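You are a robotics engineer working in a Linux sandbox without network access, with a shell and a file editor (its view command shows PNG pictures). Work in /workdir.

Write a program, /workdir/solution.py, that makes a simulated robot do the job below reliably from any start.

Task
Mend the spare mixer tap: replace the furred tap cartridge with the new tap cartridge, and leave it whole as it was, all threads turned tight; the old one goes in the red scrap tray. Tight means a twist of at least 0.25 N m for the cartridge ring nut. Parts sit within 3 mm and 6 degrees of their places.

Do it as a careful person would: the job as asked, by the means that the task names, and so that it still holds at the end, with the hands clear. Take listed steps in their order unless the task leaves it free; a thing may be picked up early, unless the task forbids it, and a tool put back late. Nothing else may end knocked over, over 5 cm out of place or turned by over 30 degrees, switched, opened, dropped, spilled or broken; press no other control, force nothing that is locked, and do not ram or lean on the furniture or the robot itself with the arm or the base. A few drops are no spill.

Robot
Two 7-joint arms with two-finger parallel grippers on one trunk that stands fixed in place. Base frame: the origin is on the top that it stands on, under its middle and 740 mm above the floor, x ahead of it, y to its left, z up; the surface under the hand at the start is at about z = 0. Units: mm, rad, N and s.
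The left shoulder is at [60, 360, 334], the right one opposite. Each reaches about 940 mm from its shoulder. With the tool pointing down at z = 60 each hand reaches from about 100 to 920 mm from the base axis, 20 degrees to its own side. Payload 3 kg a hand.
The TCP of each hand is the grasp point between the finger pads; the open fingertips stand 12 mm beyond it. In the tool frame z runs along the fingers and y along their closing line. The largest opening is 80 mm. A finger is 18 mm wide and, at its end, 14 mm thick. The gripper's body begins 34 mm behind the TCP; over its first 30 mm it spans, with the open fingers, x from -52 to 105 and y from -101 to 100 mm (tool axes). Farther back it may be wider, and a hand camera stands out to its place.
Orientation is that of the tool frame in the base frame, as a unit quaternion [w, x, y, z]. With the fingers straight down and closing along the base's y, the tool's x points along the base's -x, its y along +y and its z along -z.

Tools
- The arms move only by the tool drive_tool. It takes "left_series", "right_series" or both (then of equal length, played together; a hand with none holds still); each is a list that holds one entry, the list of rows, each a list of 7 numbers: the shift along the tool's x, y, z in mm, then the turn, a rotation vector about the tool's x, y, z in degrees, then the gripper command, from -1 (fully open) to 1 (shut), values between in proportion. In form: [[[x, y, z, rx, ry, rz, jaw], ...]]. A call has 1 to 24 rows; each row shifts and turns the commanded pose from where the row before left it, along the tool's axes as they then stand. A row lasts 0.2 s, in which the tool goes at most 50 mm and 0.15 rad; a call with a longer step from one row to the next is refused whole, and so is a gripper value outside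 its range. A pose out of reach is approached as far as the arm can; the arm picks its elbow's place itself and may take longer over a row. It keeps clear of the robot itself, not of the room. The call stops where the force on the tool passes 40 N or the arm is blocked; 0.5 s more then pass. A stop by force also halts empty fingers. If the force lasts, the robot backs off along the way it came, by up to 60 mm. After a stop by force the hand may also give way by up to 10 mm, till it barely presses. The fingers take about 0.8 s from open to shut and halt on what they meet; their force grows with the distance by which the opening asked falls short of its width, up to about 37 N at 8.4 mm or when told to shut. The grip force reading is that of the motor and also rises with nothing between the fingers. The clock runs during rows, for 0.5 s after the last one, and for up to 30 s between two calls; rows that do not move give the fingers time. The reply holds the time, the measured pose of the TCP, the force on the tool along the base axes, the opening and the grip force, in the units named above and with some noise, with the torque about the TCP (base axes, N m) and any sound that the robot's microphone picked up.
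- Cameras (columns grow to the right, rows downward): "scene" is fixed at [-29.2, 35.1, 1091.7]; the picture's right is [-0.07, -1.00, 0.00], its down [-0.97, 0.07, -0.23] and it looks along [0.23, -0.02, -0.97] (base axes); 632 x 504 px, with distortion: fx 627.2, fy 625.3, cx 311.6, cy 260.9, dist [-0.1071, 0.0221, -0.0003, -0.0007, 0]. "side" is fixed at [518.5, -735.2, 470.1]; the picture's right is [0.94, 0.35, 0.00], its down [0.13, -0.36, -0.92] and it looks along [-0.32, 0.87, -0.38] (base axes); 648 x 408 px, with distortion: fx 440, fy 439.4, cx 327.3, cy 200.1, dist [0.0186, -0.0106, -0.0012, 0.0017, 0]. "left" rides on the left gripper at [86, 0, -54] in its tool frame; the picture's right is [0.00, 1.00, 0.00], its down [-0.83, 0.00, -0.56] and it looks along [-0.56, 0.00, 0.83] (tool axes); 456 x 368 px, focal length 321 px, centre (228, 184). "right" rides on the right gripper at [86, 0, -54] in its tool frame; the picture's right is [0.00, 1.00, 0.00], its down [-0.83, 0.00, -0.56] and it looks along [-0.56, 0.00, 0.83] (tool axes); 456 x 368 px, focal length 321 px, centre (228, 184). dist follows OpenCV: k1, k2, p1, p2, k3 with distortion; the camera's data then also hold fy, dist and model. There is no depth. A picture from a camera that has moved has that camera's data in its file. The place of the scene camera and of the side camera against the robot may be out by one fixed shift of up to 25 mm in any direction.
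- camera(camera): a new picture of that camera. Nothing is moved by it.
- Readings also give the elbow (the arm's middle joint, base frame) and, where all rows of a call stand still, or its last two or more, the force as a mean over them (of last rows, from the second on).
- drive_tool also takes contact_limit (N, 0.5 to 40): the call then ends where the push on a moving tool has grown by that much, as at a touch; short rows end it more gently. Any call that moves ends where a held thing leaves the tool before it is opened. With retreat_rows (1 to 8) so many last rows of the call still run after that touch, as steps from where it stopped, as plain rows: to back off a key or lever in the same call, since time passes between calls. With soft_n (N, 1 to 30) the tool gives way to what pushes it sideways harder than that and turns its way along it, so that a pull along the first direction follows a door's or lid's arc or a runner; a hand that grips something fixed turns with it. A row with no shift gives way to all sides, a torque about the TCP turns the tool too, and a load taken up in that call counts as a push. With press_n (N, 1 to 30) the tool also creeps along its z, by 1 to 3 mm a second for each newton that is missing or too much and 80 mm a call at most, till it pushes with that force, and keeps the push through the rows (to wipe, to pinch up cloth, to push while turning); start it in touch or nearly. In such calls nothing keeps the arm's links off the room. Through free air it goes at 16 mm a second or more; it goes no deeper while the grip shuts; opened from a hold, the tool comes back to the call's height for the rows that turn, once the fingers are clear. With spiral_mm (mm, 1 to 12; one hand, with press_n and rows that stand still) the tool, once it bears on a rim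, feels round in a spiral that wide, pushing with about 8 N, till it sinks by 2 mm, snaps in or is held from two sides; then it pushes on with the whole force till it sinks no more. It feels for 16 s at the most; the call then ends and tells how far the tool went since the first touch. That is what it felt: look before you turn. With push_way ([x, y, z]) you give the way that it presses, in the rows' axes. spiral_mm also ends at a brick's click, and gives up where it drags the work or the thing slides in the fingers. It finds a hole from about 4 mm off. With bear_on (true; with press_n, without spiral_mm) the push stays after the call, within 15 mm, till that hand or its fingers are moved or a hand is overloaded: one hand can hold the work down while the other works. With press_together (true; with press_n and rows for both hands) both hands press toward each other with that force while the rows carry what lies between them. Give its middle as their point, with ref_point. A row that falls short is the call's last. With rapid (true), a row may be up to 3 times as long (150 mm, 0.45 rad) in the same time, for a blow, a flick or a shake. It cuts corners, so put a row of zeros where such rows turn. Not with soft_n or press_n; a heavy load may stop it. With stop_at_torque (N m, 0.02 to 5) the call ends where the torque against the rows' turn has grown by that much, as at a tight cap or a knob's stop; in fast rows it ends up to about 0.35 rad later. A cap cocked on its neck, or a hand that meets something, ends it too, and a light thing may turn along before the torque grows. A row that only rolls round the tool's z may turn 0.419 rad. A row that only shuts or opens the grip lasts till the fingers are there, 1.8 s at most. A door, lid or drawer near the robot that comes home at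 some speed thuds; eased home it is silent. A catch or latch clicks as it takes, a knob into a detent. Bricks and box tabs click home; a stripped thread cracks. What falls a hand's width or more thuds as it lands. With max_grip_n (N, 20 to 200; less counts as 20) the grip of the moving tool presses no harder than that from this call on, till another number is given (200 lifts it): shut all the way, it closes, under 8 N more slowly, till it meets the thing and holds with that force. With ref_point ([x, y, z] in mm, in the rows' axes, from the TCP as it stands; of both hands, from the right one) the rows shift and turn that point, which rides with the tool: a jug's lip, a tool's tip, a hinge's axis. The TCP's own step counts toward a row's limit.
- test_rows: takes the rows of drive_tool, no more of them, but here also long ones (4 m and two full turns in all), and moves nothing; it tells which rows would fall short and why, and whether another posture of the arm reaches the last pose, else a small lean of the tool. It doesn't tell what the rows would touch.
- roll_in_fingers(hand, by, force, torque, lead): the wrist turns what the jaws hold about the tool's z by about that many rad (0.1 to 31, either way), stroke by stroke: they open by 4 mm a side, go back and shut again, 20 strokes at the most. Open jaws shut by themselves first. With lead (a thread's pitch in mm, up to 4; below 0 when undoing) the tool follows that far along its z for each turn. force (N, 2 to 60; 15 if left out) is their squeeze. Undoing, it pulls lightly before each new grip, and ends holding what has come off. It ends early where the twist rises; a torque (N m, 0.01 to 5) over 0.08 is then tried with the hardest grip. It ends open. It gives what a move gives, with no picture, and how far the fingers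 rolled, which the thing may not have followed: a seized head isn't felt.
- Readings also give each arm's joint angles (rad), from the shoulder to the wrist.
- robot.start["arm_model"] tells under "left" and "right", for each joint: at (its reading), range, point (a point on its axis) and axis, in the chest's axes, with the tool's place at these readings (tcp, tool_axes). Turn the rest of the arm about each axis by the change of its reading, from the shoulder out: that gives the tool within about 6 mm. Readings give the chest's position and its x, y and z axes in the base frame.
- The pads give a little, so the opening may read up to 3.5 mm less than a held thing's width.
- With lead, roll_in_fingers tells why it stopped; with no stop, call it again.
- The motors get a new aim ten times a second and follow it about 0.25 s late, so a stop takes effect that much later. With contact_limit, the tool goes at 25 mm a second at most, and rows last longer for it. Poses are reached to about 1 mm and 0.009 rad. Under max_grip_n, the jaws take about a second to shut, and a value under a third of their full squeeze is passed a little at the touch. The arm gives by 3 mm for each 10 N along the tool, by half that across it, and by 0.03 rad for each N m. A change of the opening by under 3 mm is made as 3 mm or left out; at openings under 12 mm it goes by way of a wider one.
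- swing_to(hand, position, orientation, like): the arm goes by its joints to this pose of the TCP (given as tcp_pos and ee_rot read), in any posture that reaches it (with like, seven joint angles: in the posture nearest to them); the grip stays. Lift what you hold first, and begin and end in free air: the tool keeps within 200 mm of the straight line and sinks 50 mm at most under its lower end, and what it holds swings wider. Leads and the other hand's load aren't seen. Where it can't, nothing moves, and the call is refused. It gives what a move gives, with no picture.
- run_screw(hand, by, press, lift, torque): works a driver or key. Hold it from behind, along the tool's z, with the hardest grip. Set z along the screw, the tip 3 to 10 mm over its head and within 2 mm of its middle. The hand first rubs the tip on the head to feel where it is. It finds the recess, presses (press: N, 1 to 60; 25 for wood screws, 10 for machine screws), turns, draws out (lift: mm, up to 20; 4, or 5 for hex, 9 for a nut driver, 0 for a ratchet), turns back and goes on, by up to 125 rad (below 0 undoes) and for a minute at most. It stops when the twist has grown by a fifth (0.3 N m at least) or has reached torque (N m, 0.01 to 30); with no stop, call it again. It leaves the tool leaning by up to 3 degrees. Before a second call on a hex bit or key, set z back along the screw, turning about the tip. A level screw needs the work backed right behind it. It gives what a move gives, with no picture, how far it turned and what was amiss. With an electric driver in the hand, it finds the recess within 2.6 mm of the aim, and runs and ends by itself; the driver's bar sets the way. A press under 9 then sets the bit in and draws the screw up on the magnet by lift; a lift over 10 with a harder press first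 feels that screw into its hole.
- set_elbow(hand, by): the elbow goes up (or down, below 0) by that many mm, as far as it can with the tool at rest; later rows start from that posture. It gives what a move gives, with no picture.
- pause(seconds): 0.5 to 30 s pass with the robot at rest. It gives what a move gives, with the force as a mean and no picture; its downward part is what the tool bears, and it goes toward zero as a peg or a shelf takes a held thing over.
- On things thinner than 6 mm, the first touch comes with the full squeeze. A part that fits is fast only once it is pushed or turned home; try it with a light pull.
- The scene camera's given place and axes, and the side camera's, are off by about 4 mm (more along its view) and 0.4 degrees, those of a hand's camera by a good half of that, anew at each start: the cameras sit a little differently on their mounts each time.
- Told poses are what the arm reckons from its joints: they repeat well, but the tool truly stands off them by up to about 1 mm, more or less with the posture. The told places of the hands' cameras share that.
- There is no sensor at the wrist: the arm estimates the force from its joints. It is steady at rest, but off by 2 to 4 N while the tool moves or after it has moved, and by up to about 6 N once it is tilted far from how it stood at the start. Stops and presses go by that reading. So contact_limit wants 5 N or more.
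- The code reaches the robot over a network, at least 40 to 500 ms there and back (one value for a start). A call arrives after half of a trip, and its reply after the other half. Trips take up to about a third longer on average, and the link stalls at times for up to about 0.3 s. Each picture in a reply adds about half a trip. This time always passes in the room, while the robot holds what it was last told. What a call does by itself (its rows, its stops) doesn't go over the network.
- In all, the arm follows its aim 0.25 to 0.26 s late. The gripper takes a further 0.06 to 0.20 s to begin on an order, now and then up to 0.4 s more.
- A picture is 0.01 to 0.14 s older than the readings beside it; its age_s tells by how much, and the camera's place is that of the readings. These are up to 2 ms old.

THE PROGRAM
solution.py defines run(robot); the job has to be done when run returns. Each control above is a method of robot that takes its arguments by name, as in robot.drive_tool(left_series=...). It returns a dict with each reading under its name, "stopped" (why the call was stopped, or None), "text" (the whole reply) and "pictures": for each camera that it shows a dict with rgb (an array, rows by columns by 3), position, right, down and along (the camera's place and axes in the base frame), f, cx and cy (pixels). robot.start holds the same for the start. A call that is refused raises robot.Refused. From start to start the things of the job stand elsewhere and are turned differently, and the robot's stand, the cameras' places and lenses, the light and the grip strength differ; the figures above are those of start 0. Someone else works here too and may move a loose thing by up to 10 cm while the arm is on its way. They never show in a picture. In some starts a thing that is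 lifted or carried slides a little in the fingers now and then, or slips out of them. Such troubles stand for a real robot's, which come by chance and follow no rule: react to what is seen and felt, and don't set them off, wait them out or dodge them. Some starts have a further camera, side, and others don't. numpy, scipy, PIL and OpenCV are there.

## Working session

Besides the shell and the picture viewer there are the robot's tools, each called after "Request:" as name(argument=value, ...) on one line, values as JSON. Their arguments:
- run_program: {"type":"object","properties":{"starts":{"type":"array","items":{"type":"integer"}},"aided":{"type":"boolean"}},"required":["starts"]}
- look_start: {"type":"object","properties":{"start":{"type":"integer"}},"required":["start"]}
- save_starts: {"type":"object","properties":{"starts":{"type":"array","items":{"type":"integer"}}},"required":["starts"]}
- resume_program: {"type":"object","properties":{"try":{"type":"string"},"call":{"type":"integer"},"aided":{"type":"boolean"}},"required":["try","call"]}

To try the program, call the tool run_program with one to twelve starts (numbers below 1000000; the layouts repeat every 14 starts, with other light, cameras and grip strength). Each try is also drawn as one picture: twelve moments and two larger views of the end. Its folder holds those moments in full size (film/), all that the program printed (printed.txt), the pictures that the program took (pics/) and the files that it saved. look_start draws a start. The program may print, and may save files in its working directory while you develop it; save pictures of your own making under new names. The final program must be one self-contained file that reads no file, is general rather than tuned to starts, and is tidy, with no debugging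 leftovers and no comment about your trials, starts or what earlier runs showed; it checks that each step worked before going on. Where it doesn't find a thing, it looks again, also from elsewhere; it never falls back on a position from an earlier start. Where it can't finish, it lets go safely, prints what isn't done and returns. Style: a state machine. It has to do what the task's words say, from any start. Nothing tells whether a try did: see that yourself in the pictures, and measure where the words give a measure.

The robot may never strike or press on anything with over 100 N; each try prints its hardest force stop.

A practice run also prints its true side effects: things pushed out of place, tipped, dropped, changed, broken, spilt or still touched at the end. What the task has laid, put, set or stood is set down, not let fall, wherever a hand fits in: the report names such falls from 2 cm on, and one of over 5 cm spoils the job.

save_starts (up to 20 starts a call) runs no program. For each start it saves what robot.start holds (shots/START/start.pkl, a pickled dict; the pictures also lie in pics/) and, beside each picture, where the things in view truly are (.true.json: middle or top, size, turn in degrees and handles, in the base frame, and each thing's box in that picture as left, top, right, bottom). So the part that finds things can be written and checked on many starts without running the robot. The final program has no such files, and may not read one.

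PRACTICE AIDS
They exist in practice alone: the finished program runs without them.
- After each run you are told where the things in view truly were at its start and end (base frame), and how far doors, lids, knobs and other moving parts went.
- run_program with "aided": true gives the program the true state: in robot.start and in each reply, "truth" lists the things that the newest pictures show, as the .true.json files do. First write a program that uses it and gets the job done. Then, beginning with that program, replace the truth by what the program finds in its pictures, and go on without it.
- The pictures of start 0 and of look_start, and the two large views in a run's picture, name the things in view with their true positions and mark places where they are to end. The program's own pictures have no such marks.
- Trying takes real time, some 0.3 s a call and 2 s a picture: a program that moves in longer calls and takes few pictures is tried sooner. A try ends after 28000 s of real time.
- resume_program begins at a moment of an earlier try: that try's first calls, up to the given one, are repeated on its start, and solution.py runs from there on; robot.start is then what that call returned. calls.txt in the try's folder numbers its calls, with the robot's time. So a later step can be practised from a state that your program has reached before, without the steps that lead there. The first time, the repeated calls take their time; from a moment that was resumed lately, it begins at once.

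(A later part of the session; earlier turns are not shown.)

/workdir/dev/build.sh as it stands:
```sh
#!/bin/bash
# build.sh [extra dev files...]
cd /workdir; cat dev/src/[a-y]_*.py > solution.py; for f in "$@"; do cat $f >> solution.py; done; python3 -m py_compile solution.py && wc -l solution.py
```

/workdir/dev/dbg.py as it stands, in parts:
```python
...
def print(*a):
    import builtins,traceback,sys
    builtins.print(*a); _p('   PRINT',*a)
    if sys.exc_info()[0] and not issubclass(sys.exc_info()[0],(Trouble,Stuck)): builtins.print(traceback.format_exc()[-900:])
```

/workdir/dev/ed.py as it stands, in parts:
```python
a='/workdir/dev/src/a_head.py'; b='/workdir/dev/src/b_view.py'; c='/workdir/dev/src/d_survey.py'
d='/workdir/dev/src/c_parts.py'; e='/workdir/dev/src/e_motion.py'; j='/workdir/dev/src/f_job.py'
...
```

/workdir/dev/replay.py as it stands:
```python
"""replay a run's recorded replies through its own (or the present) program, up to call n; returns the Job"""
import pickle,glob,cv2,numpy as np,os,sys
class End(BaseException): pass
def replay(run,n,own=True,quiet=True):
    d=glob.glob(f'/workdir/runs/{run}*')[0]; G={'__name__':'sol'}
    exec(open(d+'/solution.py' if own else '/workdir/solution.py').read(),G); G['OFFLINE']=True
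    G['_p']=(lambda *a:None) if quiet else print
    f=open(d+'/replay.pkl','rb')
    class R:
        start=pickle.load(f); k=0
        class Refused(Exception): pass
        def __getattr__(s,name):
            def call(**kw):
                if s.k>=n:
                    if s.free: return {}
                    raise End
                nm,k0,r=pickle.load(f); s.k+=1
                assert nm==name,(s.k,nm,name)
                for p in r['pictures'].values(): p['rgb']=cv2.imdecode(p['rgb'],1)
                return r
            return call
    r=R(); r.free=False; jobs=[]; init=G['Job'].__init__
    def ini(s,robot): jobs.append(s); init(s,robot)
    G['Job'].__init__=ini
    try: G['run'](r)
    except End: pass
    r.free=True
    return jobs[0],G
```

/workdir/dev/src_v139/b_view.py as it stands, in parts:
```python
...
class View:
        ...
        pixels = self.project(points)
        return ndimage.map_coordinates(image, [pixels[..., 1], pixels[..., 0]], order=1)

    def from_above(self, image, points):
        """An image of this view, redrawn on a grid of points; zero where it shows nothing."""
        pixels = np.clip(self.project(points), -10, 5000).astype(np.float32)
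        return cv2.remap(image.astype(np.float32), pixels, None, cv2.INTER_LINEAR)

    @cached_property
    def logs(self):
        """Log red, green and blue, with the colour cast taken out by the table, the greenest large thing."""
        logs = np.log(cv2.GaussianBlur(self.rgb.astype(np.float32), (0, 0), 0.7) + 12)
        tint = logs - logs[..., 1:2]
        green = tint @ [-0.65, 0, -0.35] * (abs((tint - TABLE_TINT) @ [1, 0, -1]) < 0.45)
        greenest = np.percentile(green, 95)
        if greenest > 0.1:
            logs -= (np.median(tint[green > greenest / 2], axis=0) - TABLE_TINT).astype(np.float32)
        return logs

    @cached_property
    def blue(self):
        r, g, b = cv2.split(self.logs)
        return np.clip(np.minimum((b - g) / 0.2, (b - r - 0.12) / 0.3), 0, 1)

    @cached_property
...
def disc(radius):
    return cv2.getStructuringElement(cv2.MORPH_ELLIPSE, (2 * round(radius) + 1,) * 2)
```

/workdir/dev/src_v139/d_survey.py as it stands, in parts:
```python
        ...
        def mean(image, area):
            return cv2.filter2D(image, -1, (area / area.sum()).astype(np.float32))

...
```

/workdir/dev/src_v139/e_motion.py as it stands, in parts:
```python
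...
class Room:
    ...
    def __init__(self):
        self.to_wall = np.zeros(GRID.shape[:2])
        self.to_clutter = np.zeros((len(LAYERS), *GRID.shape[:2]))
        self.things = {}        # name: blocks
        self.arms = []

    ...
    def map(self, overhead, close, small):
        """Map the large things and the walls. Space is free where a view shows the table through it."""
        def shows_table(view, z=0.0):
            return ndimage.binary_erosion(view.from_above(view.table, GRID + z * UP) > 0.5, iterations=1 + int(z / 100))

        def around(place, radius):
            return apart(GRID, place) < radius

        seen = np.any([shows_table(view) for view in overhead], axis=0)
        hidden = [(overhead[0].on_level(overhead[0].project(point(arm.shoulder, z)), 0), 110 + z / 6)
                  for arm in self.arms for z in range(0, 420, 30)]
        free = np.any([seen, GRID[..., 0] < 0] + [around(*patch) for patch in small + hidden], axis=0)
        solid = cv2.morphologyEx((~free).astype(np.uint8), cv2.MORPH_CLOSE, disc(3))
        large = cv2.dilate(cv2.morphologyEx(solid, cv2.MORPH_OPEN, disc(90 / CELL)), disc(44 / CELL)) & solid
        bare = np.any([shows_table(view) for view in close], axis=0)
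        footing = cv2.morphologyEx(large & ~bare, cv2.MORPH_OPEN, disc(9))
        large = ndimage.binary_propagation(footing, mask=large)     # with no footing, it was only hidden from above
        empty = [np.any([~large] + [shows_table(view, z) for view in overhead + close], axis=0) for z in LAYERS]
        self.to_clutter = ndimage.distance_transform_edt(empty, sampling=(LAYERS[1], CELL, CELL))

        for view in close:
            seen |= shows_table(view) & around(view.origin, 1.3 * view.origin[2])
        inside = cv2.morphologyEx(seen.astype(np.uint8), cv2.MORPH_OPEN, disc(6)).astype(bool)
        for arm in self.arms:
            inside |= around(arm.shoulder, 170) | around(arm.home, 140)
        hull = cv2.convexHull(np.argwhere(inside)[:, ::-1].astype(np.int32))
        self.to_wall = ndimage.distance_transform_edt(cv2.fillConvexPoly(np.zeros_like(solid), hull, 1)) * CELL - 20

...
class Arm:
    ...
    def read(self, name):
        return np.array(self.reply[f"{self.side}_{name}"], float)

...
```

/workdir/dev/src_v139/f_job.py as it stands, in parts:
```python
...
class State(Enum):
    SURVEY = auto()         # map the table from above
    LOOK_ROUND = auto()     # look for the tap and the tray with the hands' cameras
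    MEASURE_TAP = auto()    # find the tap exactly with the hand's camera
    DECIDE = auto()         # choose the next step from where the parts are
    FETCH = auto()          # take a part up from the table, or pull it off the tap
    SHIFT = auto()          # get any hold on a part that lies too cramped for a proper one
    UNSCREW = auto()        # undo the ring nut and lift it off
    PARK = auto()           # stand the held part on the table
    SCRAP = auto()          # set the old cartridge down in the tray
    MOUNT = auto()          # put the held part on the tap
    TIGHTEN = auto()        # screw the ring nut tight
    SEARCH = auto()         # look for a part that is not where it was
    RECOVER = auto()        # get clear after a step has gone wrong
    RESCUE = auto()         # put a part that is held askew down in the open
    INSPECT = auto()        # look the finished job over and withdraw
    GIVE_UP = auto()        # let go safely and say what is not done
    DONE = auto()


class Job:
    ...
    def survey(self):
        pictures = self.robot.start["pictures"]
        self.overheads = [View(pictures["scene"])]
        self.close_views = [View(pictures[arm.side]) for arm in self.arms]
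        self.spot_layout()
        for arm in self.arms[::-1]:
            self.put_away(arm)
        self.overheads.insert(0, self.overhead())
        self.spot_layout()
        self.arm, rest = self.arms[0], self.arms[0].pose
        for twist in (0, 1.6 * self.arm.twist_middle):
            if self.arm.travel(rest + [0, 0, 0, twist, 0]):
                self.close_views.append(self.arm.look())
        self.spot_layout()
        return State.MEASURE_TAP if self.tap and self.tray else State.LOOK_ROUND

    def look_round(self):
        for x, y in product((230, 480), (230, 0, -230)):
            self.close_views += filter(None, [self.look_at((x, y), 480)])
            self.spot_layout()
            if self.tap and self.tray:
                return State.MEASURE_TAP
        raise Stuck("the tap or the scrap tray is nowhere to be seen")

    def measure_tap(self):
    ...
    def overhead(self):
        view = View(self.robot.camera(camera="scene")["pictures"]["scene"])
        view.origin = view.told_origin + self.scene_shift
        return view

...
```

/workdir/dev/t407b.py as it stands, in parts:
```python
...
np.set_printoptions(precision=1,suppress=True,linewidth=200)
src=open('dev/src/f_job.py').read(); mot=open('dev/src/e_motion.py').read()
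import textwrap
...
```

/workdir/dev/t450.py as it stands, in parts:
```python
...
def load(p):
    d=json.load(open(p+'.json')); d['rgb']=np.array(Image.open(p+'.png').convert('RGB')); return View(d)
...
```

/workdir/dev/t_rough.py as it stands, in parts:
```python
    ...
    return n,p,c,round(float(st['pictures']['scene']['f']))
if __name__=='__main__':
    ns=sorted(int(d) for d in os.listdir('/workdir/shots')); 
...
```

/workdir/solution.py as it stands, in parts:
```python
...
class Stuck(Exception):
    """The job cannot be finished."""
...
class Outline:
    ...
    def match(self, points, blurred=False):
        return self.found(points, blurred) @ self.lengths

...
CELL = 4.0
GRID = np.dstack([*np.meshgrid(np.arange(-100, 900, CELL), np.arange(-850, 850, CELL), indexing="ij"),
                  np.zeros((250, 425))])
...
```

View /tmp/m469.png

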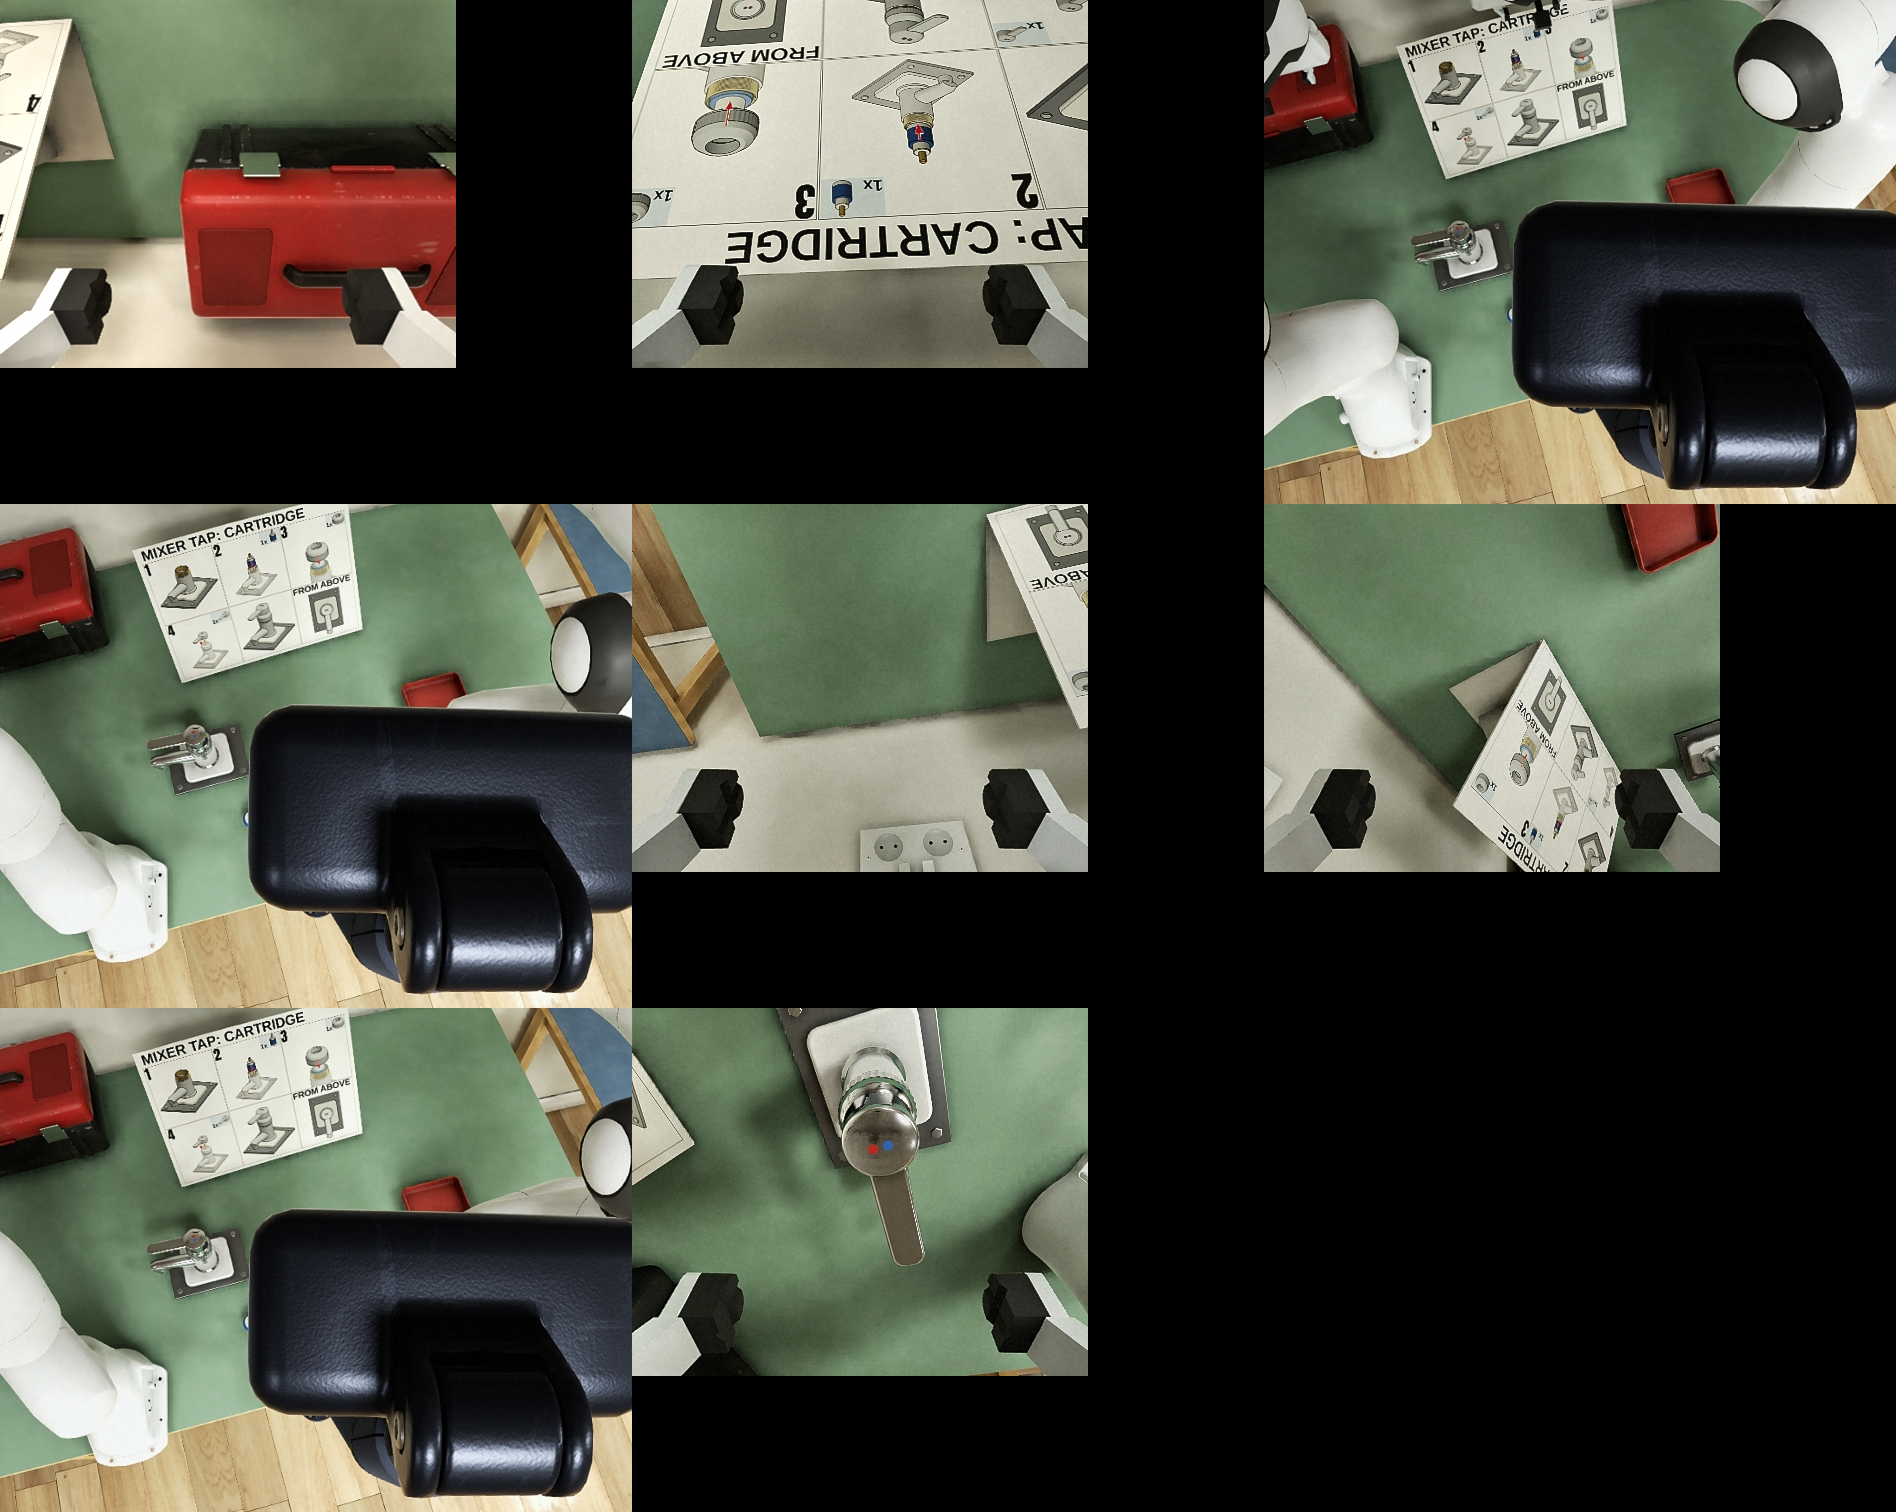

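Request:
run_program(starts=[469,471])

```text
start 469: the program ran to its end; ended at 79 s after 27 calls; force stops 0; side effects: none; picture: runs/140_start469/film.png
truly, at the start (base frame, mm): new tap cartridge middle [103.0, 79.0, 34.0], turned 28.0 degrees; cartridge ring nut middle [260.0, 140.0, 96.0], turned 180.0 degrees; mixer lever middle [260.0, 174.0, 129.0], turned 180.0 degrees; scrap dish top [255.0, -360.0, 4.0], turned -90.0 degrees; leaflet middle [553.0, -48.0, 133.0], turned -87.0 degrees; hobby tool box lid middle [684.0, 490.0, 167.0], turned to -0.0 degrees (shut 0.0, open 105.0); third socket switch middle [808.0, -405.0, 287.0], turned to -7.0 degrees (shut -7.0, open 7.0); hobby tool box middle [685.0, 490.0, 62.0], turned -90.0 degrees; fourth socket switch middle [808.0, -435.0, 287.0], turned to 7.0 degrees (shut -7.0, open 7.0)
truly, at the end (base frame, mm): new tap cartridge middle [103.0, 79.0, 34.0], turned 28.0 degrees; cartridge ring nut middle [260.0, 140.0, 96.0], turned 180.0 degrees; mixer lever middle [260.0, 174.0, 129.0], turned 180.0 degrees; scrap dish top [255.0, -360.0, 4.0], turned -90.0 degrees; fourth socket switch middle [808.0, -435.0, 287.0], turned to 7.0 degrees (shut -7.0, open 7.0); third socket switch middle [808.0, -405.0, 287.0], turned to -7.0 degrees (shut -7.0, open 7.0)
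truly, parts that move: hobby tool box lid turns from 0 (shut) to 105 (open) degrees: -0 at the start, -0 to -0 on the way, -0 at the end; third socket switch turns from -7 (shut) to 7 (open) degrees: -7 at the start, -7 to -7 on the way, -7 at the end; fourth socket switch turns from -7 (shut) to 7 (open) degrees: 7 at the start, 7 to 7 on the way, 7 at the end
Giving up: there is no room to turn the hand over the tap.
Not done: the old cartridge is not in the tray; the new cartridge is not fitted; the ring nut is not fitted; the lever is not fitted

start 471: the program ran to its end; ended at 586 s after 341 calls; force stops 0; side effects: none; picture: runs/140_start471/film.png
truly, at the start (base frame, mm): new tap cartridge middle [385.0, 228.0, 34.0], turned -133.0 degrees; cartridge ring nut middle [260.0, 140.0, 96.0], turned -180.0 degrees; mixer lever middle [260.0, 174.0, 129.0], turned -180.0 degrees; scrap dish top [185.0, -42.0, 4.0], turned -96.0 degrees; leaflet middle [619.0, 42.0, 133.0], turned -107.0 degrees; hobby tool box lid middle [684.0, 490.0, 167.0], turned to -0.0 degrees (shut 0.0, open 105.0); third socket switch middle [809.0, -405.0, 287.0], turned to -7.0 degrees (shut -7.0, open 7.0)
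truly, at the end (base frame, mm): new tap cartridge middle [260.0, 140.0, 95.0], turned 122.0 degrees; cartridge ring nut middle [260.0, 140.0, 96.0], turned -55.0 degrees; mixer lever middle [260.0, 174.0, 129.0], turned -180.0 degrees; furred tap cartridge middle [187.0, -37.0, 38.0], turned 143.0 degrees; scrap dish top [185.0, -42.0, 4.0], turned -96.0 degrees; fourth socket switch middle [809.0, -435.0, 287.0], turned to 7.0 degrees (shut -7.0, open 7.0); third socket switch middle [809.0, -405.0, 287.0], turned to -7.0 degrees (shut -7.0, open 7.0)
truly, parts that move: hobby tool box lid turns from 0 (shut) to 105 (open) degrees: -0 at the start, -0 to -0 on the way, -0 at the end; third socket switch turns from -7 (shut) to 7 (open) degrees: -7 at the start, -7 to -7 on the way, -7 at the end; fourth socket switch turns from -7 (shut) to 7 (open) degrees: 7 at the start, 7 to 7 on the way, 7 at the end
The tap has its new cartridge, and the old one is in the scrap tray.
```

```bash
cd /workdir; dev/build.sh; cut -c1-200 runs/140_start469/dbg.txt | tail -20; cat > dev/t469.py <<'E'
import sys; sys.path.insert(0,'dev')
from replay import *
def draw(job,G):
    r=job.room; h=(r.to_clutter==0).sum(axis=0)*G['LAYERS'][1]
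    im=cv2.applyColorMap(np.clip(h*0.85,0,255).astype(np.uint8),cv2.COLORMAP_JET); im[h==0]=(90,140,90); im[r.to_wall<=0]//=3
    for name,bl in r.things.items():
        for b in bl:
            c=((b.middle-G['GRID'][0,0])[:2]/4).astype(int); cv2.circle(im,(int(c[1]),int(c[0])),3,(255,255,255),-1)
    return cv2.resize(im[::-1,::-1],None,fx=1.5,fy=1.5,interpolation=0)
if __name__=='__main__':
    ims=[]
    for n in (19,23):
        job,G=replay('140_start469',n); ims.append(draw(job,G))
    cv2.imwrite('/tmp/map469.png',np.hstack(ims))
E
python3 dev/t469.py; cat > dev/t_head.py <<'E'
import glob,json,cv2,numpy as np,os
seen={}
for f in glob.glob('shots/*/pics/000_scene.png')+glob.glob('runs/*/pics/000_scene.png'):
    n=int(f.split('/')[1].split('start')[-1]) if f.split('/')[1].split('start')[-1].isdigit() else None
    if n is None or n in seen: continue
    im=cv2.imread(f); d=(im.max(axis=2)<70).astype(np.uint8); d=cv2.morphologyEx(cv2.morphologyEx(d,cv2.MORPH_CLOSE,np.ones((15,15))),cv2.MORPH_OPEN,np.ones((61,61)))
    seen[n]=(d.mean(),f,json.load(open(f[:-3]+'json'))['position'])
ran={int(d.split('start')[1]) for d in os.listdir('runs') if 'start' in d}
top=sorted(seen.items(),key=lambda kv:-kv[1][0])[:24]
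print(len(seen))
ims=[]
for n,(a,f,p) in top:
    print(n,n%14,round(a,2),p,n in ran); im=cv2.resize(cv2.imread(f),(316,252)); cv2.putText(im,str(n),(5,20),0,0.7,(0,255,255),2); ims.append(im)
cv2.imwrite('/tmp/heads.png',np.vstack([np.hstack(ims[i:i+6]) for i in range(0,24,6)]))
E
python3 dev/t_head.py
```

```text
2061 solution.py
  8 drive l t45 [-218.9  762.2  429.6] 124.6 -0.0 F[ 0.2 -1.2 -0.5] Mz0.13 o79.9 g0 q3 -0.3  
  9 swing l t46 [-219.1  762.6  430.2] 124.6 0.1 F[-0.3 -0.7 -0.4] Mz0.15 o79.9 g0 q3 -0.1  
  11 drive r t49 [ 473.5 -433.3  430.5] -9.8 0.2 F[1.4 1.  0.6] Mz-0.18 o79.9 g0 q3 -0.2  
  12 swing r t51 [ 473.9 -432.6  429.9] -9.6 -0.0 F[-0.4 -0.1  0.3] Mz-0.13 o79.9 g0 q3 -0.0  
  13 pic scene ['survey', 'g'] 
  15 pic right ['survey', 'g'] 
  17 drive r t56 [ 473.9 -433.   430. ] 62.2 -0.0 F[-1.7  0.1  1.1] Mz0.04 o79.9 g0 q3 -0.2  
  18 pic right ['survey', 'g'] 
18 t56 MEASURE_TAP  right
  19 pic scene ['see_past', 'measure_tap'] 
  21 drive r t64 [272.2 145.7 430.1] 75.0 0.1 F[-1.  -0.6  0.9] Mz-0.09 o79.9 g0 q3 0.6  
  22 drive r t66 [271.8 146.3 235.1] 75.0 0.0 F[ 0.  -0.8  0.5] Mz-0.08 o79.9 g0 q3 0.6  
  23 pic right ['make_out_tap', 'measure_tap'] 
   PRINT Giving up: there is no room to turn the hand over the tap.
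23 t66 GIVE_UP  right
   PRINT Not done: the old cartridge is not in the tray; the new cartridge is not fitted; the ring nut is not fitted; the lever is not fitted
  25 drive r t72 [272.4 146.1 430.9] 75.0 0.2 F[0.  1.6 0.8] Mz-0.07 o79.9 g0 q3 0.6  
  26 drive r t77 [ 455.4 -503.6  429.4] -20.1 0.0 F[0.8 0.1 1.3] Mz-0.04 o79.9 g0 q3 -0.2  
  27 swing r t79 [ 454.8 -503.2  430.6] -20.1 0.1 F[1.2 0.9 0.2] Mz-0.14 o79.9 g0 q3 -0.0  
PEAK MB 273 (-1, -1)
Giving up: there is no room to turn the hand over the tap.
Not done: the old cartridge is not in the tray; the new cartridge is not fitted; the ring nut is not fitted; the lever is not fitted
234
27 13 0.27 [-83.5, 75.7, 1112.3] False
469 7 0.25 [-141.5, 40.1, 1070.3] True
280 0 0.17 [-96.2, -109.1, 1078.6] True
354 4 0.16 [-74.6, -23.7, 1057.9] True
220 10 0.16 [-110.6, -2.1, 1076.1] False
22 8 0.16 [-100.5, -87.1, 1093.8] False
260 8 0.15 [-89.0, 45.1, 1110.3] False
288 8 0.12 [-110.5, 81.3, 1059.4] False
208 12 0.12 [-77.0, -71.8, 1007.7] False
299 5 0.12 [-129.5, 67.7, 1081.9] False
265 13 0.12 [-88.1, -85.1, 1095.3] True
290 10 0.12 [-101.8, -63.5, 1050.0] False
206 10 0.11 [14.8, -0.2, 1076.2] False
231 7 0.1 [-104.3, 61.5, 1069.2] False
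283 3 0.09 [-78.1, -57.1, 1062.5] False
243 5 0.08 [-102.1, -103.8, 1036.5] True
326 4 0.07 [-45.0, -53.9, 1046.6] True
270 4 0.07 [-45.8, -74.1, 1052.4] False
224 0 0.07 [-65.9, 62.7, 1093.8] True
21 7 0.07 [-61.7, 48.6, 1052.9] True
5 5 0.07 [-49.2, 105.2, 1074.4] False
346 10 0.07 [-88.7, 74.4, 1053.4] True
236 12 0.06 [-74.2, -98.9, 992.5] False
475 13 0.06 [-58.2, -110.6, 1057.1] True
```

View /tmp/map469.png

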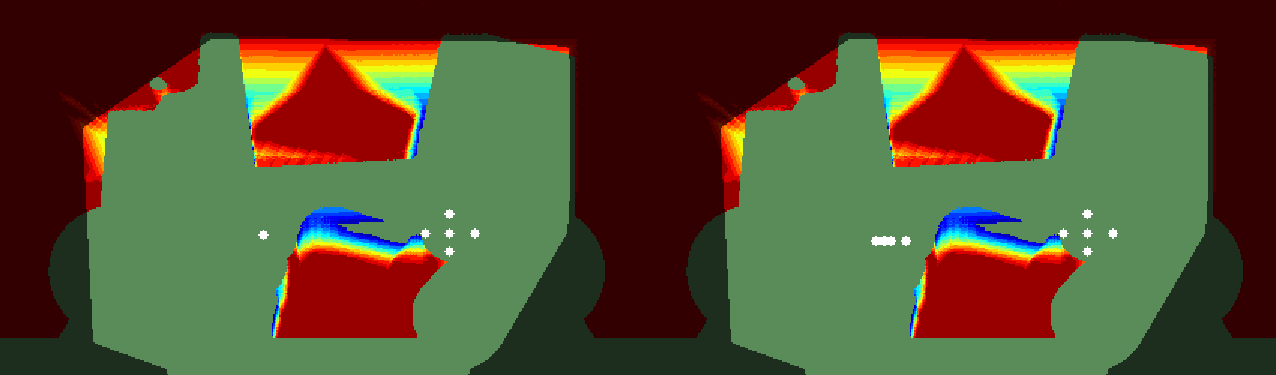

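View /tmp/heads.png

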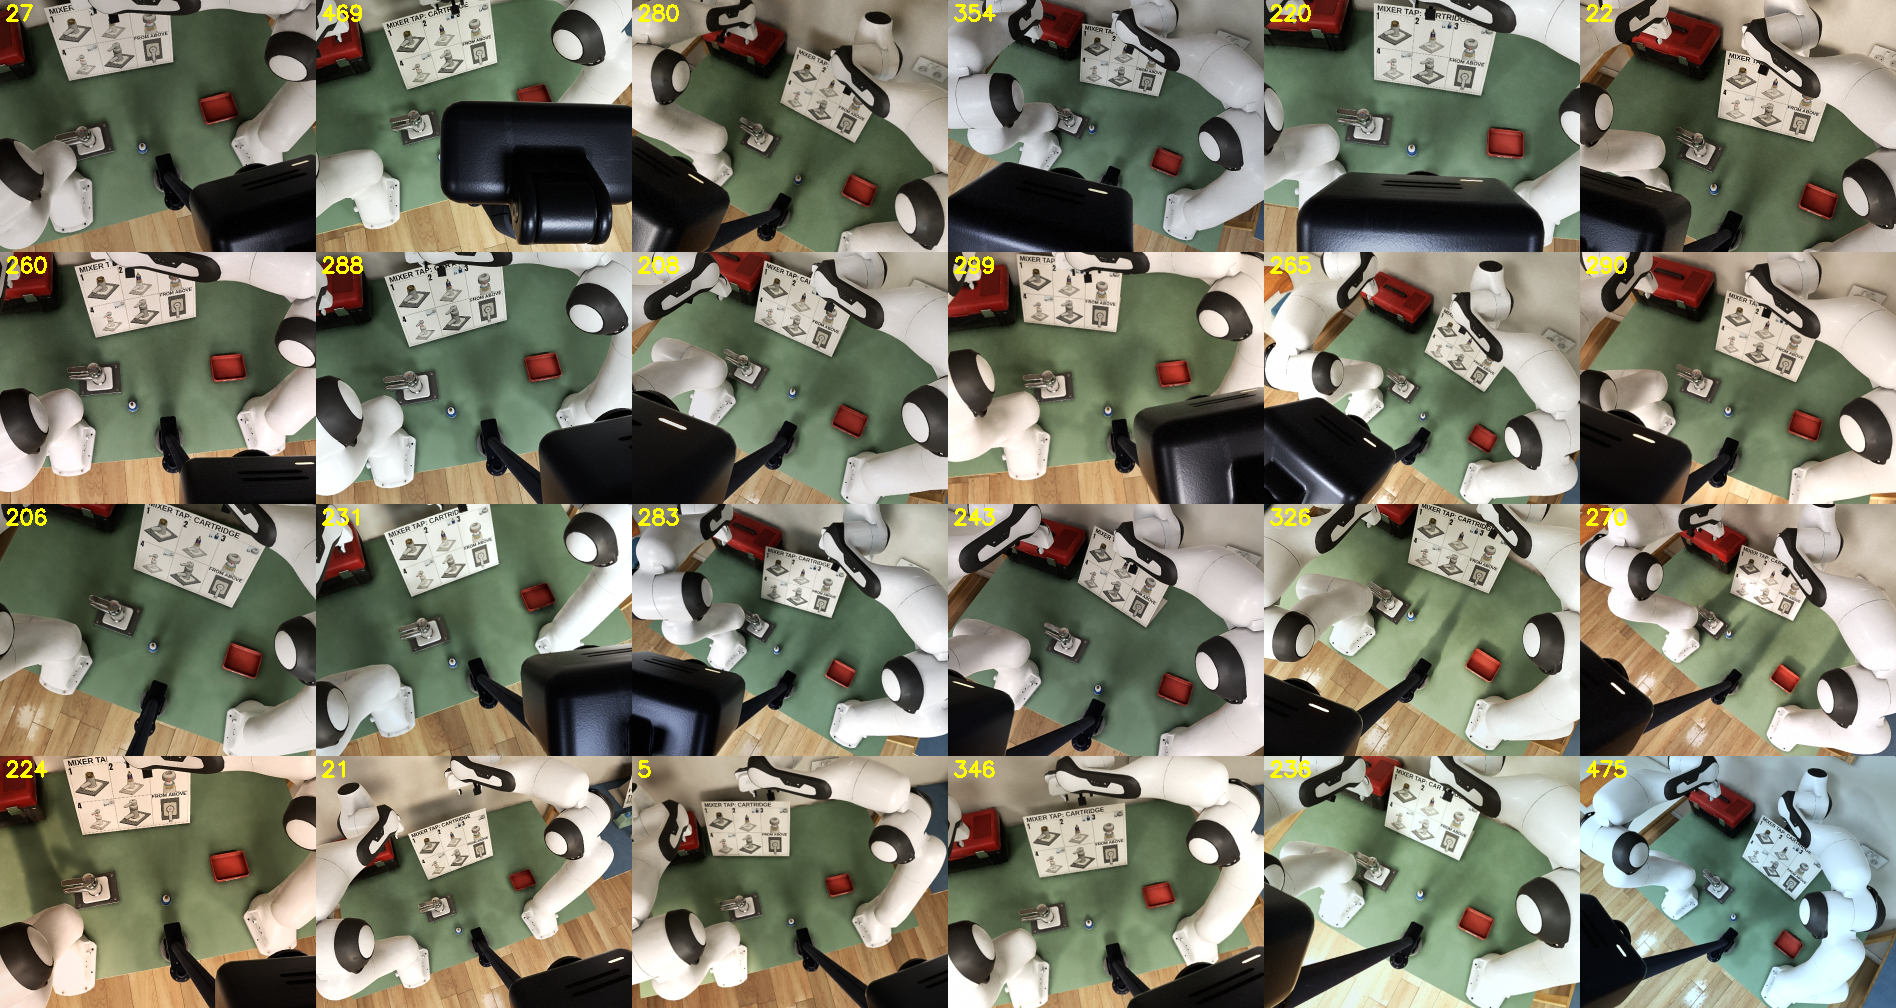

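```bash
cd /workdir; python3 - <<'E'
def sub(p,old,new):
    s=open(p).read(); assert s.count(old)==1,(p,old); open(p,'w').write(s.replace(old,new))
sub('dev/src/b_view.py','''    @cached_property
    def edges(self):
''','''    @cached_property
    def blocked(self):
        """The pixels of wide dark patches, such as the robot's own head makes when it is in the way."""
        dark = ((self.rgb.mean(axis=2) < 75) & ~self.table & ~self.red).astype(np.uint8)
        return cv2.morphologyEx(cv2.morphologyEx(dark, cv2.MORPH_CLOSE, disc(9)), cv2.MORPH_OPEN, disc(45))

    @cached_property
    def edges(self):
''')
p='dev/src/e_motion.py'
sub(p,'''        self.things = {}        # name: blocks
''','''        self.blind = False      # whether something is mapped only because no view shows the table there
        self.things = {}        # name: blocks
''')
sub(p,'''        seen = np.any([shows_table(view) for view in overhead], axis=0)
''','''        bare = np.any([shows_table(view) for view in close], axis=0)
        blocked = overhead[0].from_above(overhead[0].blocked, GRID) > 0.5
        seen = np.any([shows_table(view) for view in overhead] + [bare & blocked], axis=0)
''')
sub(p,'''        bare = np.any([shows_table(view) for view in close], axis=0)
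        footing''','''        footing''')
sub(p,'''        empty = [np.any(''','''        self.blind = (large & blocked & around(np.zeros(2), 450)).sum() * CELL ** 2 > 100 ** 2
        empty = [np.any(''')
p='dev/src/f_job.py'
sub(p,'''        return State.MEASURE_TAP if self.tap and self.tray else State.LOOK_ROUND
''','''        return State.MEASURE_TAP if self.tap and self.tray and not self.room.blind else State.LOOK_ROUND
''')
sub(p,'''            if self.tap and self.tray:
                return State.MEASURE_TAP
        raise Stuck("the tap or the scrap tray is nowhere to be seen")
''','''            if self.tap and self.tray and not self.room.blind:
                break
        if not (self.tap and self.tray):
            raise Stuck("the tap or the scrap tray is nowhere to be seen")
        return State.MEASURE_TAP
''')
sub(p,"# look for the tap and the tray with the hands' cameras","# look with the hands' cameras for what does not show from above")
E
dev/build.sh; cat > dev/t_blind.py <<'E'
import sys, json, glob, os, re, numpy as np, cv2
from PIL import Image
from multiprocessing import Pool
def mod(f):
    G={'__name__':'sol'}; exec(open(f).read(),G); return G
NEWG,OLDG=mod('/workdir/solution.py'),mod('/workdir/dev/final_139.py')
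def pic(p):
    d=json.load(open(p[:-3]+'json')); d['rgb']=np.array(Image.open(p).convert('RGB')); return d
def room(G,over,close):
    r=G['Room']()
    class A: pass
    for y in (360,-360):
        a=A(); a.shoulder=np.array([60.,y,334]); a.home=np.array([430.,y/2,420,0,0]); r.arms.append(a)
    ov=[G['View'](p) for p in over]; cl=[G['View'](p) for p in close]
    return r,ov,cl
def one(d):
    fs=sorted(glob.glob(d+'/pics/*.png')); sc=[f for f in fs if 'scene' in f]
    if len(sc)<2: return None
    hands=[f for f in fs if ('left' in f or 'right' in f)][:4]
    over=[pic(sc[1]),pic(sc[0])]; close=[pic(f) for f in hands]; out=[]; small=None
    for G in (NEWG,OLDG):
        r,ov,cl=room(G,over,close)
        if small is None:
            tap=next((p for p in map(G['spot_tap'],ov) if p is not None),None); tray=next((p for p in map(G['spot_tray'],ov) if p is not None),None)
            small=[(tap,90)]*(tap is not None)+([(tray[0],75)] if tray else [])
        r.map(ov,cl,small); out.append(r)
    v=NEWG['View'](over[0])
    return d,bool(out[0].blind),int(((out[0].to_clutter==0)!=(out[1].to_clutter==0)).any(axis=0).sum()),float(abs(out[0].to_wall-out[1].to_wall).max()),round(float(v.blocked.mean()),2)
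if __name__=='__main__':
    by={}
    for d in sorted(glob.glob('runs/*_start*')):
        m=re.match(r'runs/(\d+)_start(\d+)$',d)
        if m and int(m[1])>=61: by[int(m[2])]=d
    with Pool(4) as P: res=[r for r in P.map(one,list(by.values())) if r]
    print(len(res),'starts; with blocked patch',sum(r[4]>0 for r in res))
    for r in res:
        if r[1] or r[2] or r[3]>1: print(r)
E
OMP_NUM_THREADS=1 timeout 560 python3 dev/t_blind.py
```

```text
2072 solution.py
85 starts; with blocked patch 16
('runs/140_start469', True, 1975, 0.0, 0.26)
```

```bash
cd /workdir; cat dev/blind.py; dev/build.sh dev/log.py dev/dbg.py
```

```text
# ---- dev only: the scene camera shows neither tap nor tray
_st,_sy=spot_tap,spot_tray
def spot_tap(v): return None if v.origin[2]>800 else _st(v)
def spot_tray(v): return None if v.origin[2]>800 else _sy(v)
2161 solution.py
```

Request:
run_program(starts=[469])

```text
start 469: the program ran to its end; ended at 659 s after 371 calls; force stops 0; side effects: none; picture: runs/141_start469/film.png
truly, at the start (base frame, mm): new tap cartridge middle [103.0, 79.0, 34.0], turned 28.0 degrees; cartridge ring nut middle [260.0, 140.0, 96.0], turned 180.0 degrees; mixer lever middle [260.0, 174.0, 129.0], turned 180.0 degrees; scrap dish top [255.0, -360.0, 4.0], turned -90.0 degrees; leaflet middle [553.0, -48.0, 133.0], turned -87.0 degrees; hobby tool box lid middle [684.0, 490.0, 167.0], turned to -0.0 degrees (shut 0.0, open 105.0); third socket switch middle [808.0, -405.0, 287.0], turned to -7.0 degrees (shut -7.0, open 7.0); hobby tool box middle [685.0, 490.0, 62.0], turned -90.0 degrees; fourth socket switch middle [808.0, -435.0, 287.0], turned to 7.0 degrees (shut -7.0, open 7.0)
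truly, at the end (base frame, mm): new tap cartridge middle [260.0, 140.0, 95.0], turned -107.0 degrees; cartridge ring nut middle [260.0, 140.0, 96.0], turned -62.0 degrees; mixer lever middle [260.0, 174.0, 129.0], turned 180.0 degrees; furred tap cartridge middle [243.0, -358.0, 38.0], turned 105.0 degrees; scrap dish top [255.0, -360.0, 4.0], turned -90.0 degrees; fourth socket switch middle [808.0, -435.0, 287.0], turned to 7.0 degrees (shut -7.0, open 7.0); third socket switch middle [808.0, -405.0, 287.0], turned to -7.0 degrees (shut -7.0, open 7.0)
truly, parts that move: hobby tool box lid turns from 0 (shut) to 105 (open) degrees: -0 at the start, -0 to -0 on the way, -0 at the end; third socket switch turns from -7 (shut) to 7 (open) degrees: -7 at the start, -7 to -7 on the way, -7 at the end; fourth socket switch turns from -7 (shut) to 7 (open) degrees: 7 at the start, 7 to 7 on the way, 7 at the end
Looking for the lever.
The tap has its new cartridge, and the old one is in the scrap tray.
```

```bash
cd /workdir; dev/build.sh; sed -n '/LOOK_ROUND/,/FETCH/p' runs/141_start469/dbg.txt | cut -c1-160 | head -30; echo; paste <(sed -n '60,175p' runs/139_start471/calls.txt | awk '{printf "%s %s %s %.1f\n",$1,$2,$4,$2-p; p=$2}') <(sed -n '60,175p' runs/140_start471/calls.txt| awk '{printf "%s %s %s %.1f\n",$1,$2,$4,$2-p; p=$2}') | column -t; grep -l "force on the tool passed" runs/1[0-4]*/printed.txt | while read f; do echo $f $(grep "force on" $f | cut -c1-70); done
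```

```text
2072 solution.py
18 t56 LOOK_ROUND  right
  19 drive r t59 [ 473.5 -432.7  429.6] 61.8 0.0 F[-0.5  0.8  1.4] Mz-0.01 o79.9 g0 q3 -0.2  
  21 drive r t63 [175.   25.5 335.2] 75.0 -0.1 F[-0.2 -1.2  0.9] Mz-0.1 o79.9 g0 q3 0.6  
  22 set_e r t65 [175.8  25.7 335.4] 75.0 -0.2 F[-0.2  0.6  0.5] Mz-0.06 o79.9 g0 q3 0.4  
  23 pic right ['look_at', 'look_round'] 
  24 drive r t68 [175.7  25.7 335.5] 75.0 -0.1 F[-0.2  0.6  0.5] Mz-0.06 o79.9 g0 q3 0.4  
  26 drive r t69 [ 169.3 -105.7  379. ] 60.2 -14.9 F[-0.9  2.4  0.3] Mz-0.03 o79.9 g0 q3 0.3  
  27 pic right ['look_at', 'look_round'] 
27 t69 MEASURE_TAP  right
  28 pic scene ['see_past', 'measure_tap'] 
  30 drive r t76 [271.7 146.  234.4] 60.0 -0.5 F[1.2 0.8 0.7] Mz-0.11 o79.9 g0 q3 0.4  
  31 pic right ['make_out_tap', 'measure_tap'] 
    window (225, 140, 80) [ 43.4 183.4]
  35 drive r t82 [257.3 138.4 225.2] 50.4 0.3 F[ 0.5 -0.1  2.2] Mz-0.16 o79.9 g0 q3 0.4  
  36 pic right ['measure_tap', 'g'] 
  38 drive r t86 [257.3 138.1 225.2] 169.6 0.1 F[-1.1  1.8  0.5] Mz-0.14 o79.9 g0 q3 0.6  
  39 pic right ['measure_tap', 'g'] 
    window (175, 140, 80) [ 43.4 183.4]
  43 drive r t89 [257.2 138.7 175.2] 172.2 0.2 F[-0.6 -0.6  3.1] Mz-0.08 o79.9 g0 q3 0.6  
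  44 pic right ['measure_tap', 'g'] 
  46 drive r t92 [257.6 138.6 174.9] 113.2 -0.1 F[0.8 1.3 2.1] Mz-0.18 o79.9 g0 q3 0.4  
  47 pic right ['measure_tap', 'g'] 
  49 drive r t95 [257.4 138.2 175.4] 50.1 0.0 F[-1.   1.2  1.8] Mz0.01 o79.9 g0 q3 0.3  
  50 pic right ['measure_tap', 'g'] 
  51 pic scene ['measure_tap', 'g'] 
    window (97.3, 120, 66.0) [ 53.2 173.2]
    lever turns [ 1.1  2.7  1.5  4.3  2.1 80.  48.3 80.  34.7 80. ]
60 t95 FETCH lever right

runs/122_start365/printed.txt stopped in row 1 (left hand): the force on the tool passed its limit a
runs/131_start365/printed.txt -1 46 TROUBLE the left arm was stopped: stopped in row 4 (left hand):
runs/132_start365/printed.txt 2.5 48 TROUBLE the left arm was stopped: stopped in row 2 (left hand): 2.5 49 TROUBLE the left arm was stopped: stopped in row 2 (left hand):
runs/138_start203/printed.txt fetch: the left arm was stopped: stopped in row 4 (left hand): the for
runs/139_start471/printed.txt unscrew: the right arm was stopped: stopped in row 1 (right hand): thebash: column: command not found
```

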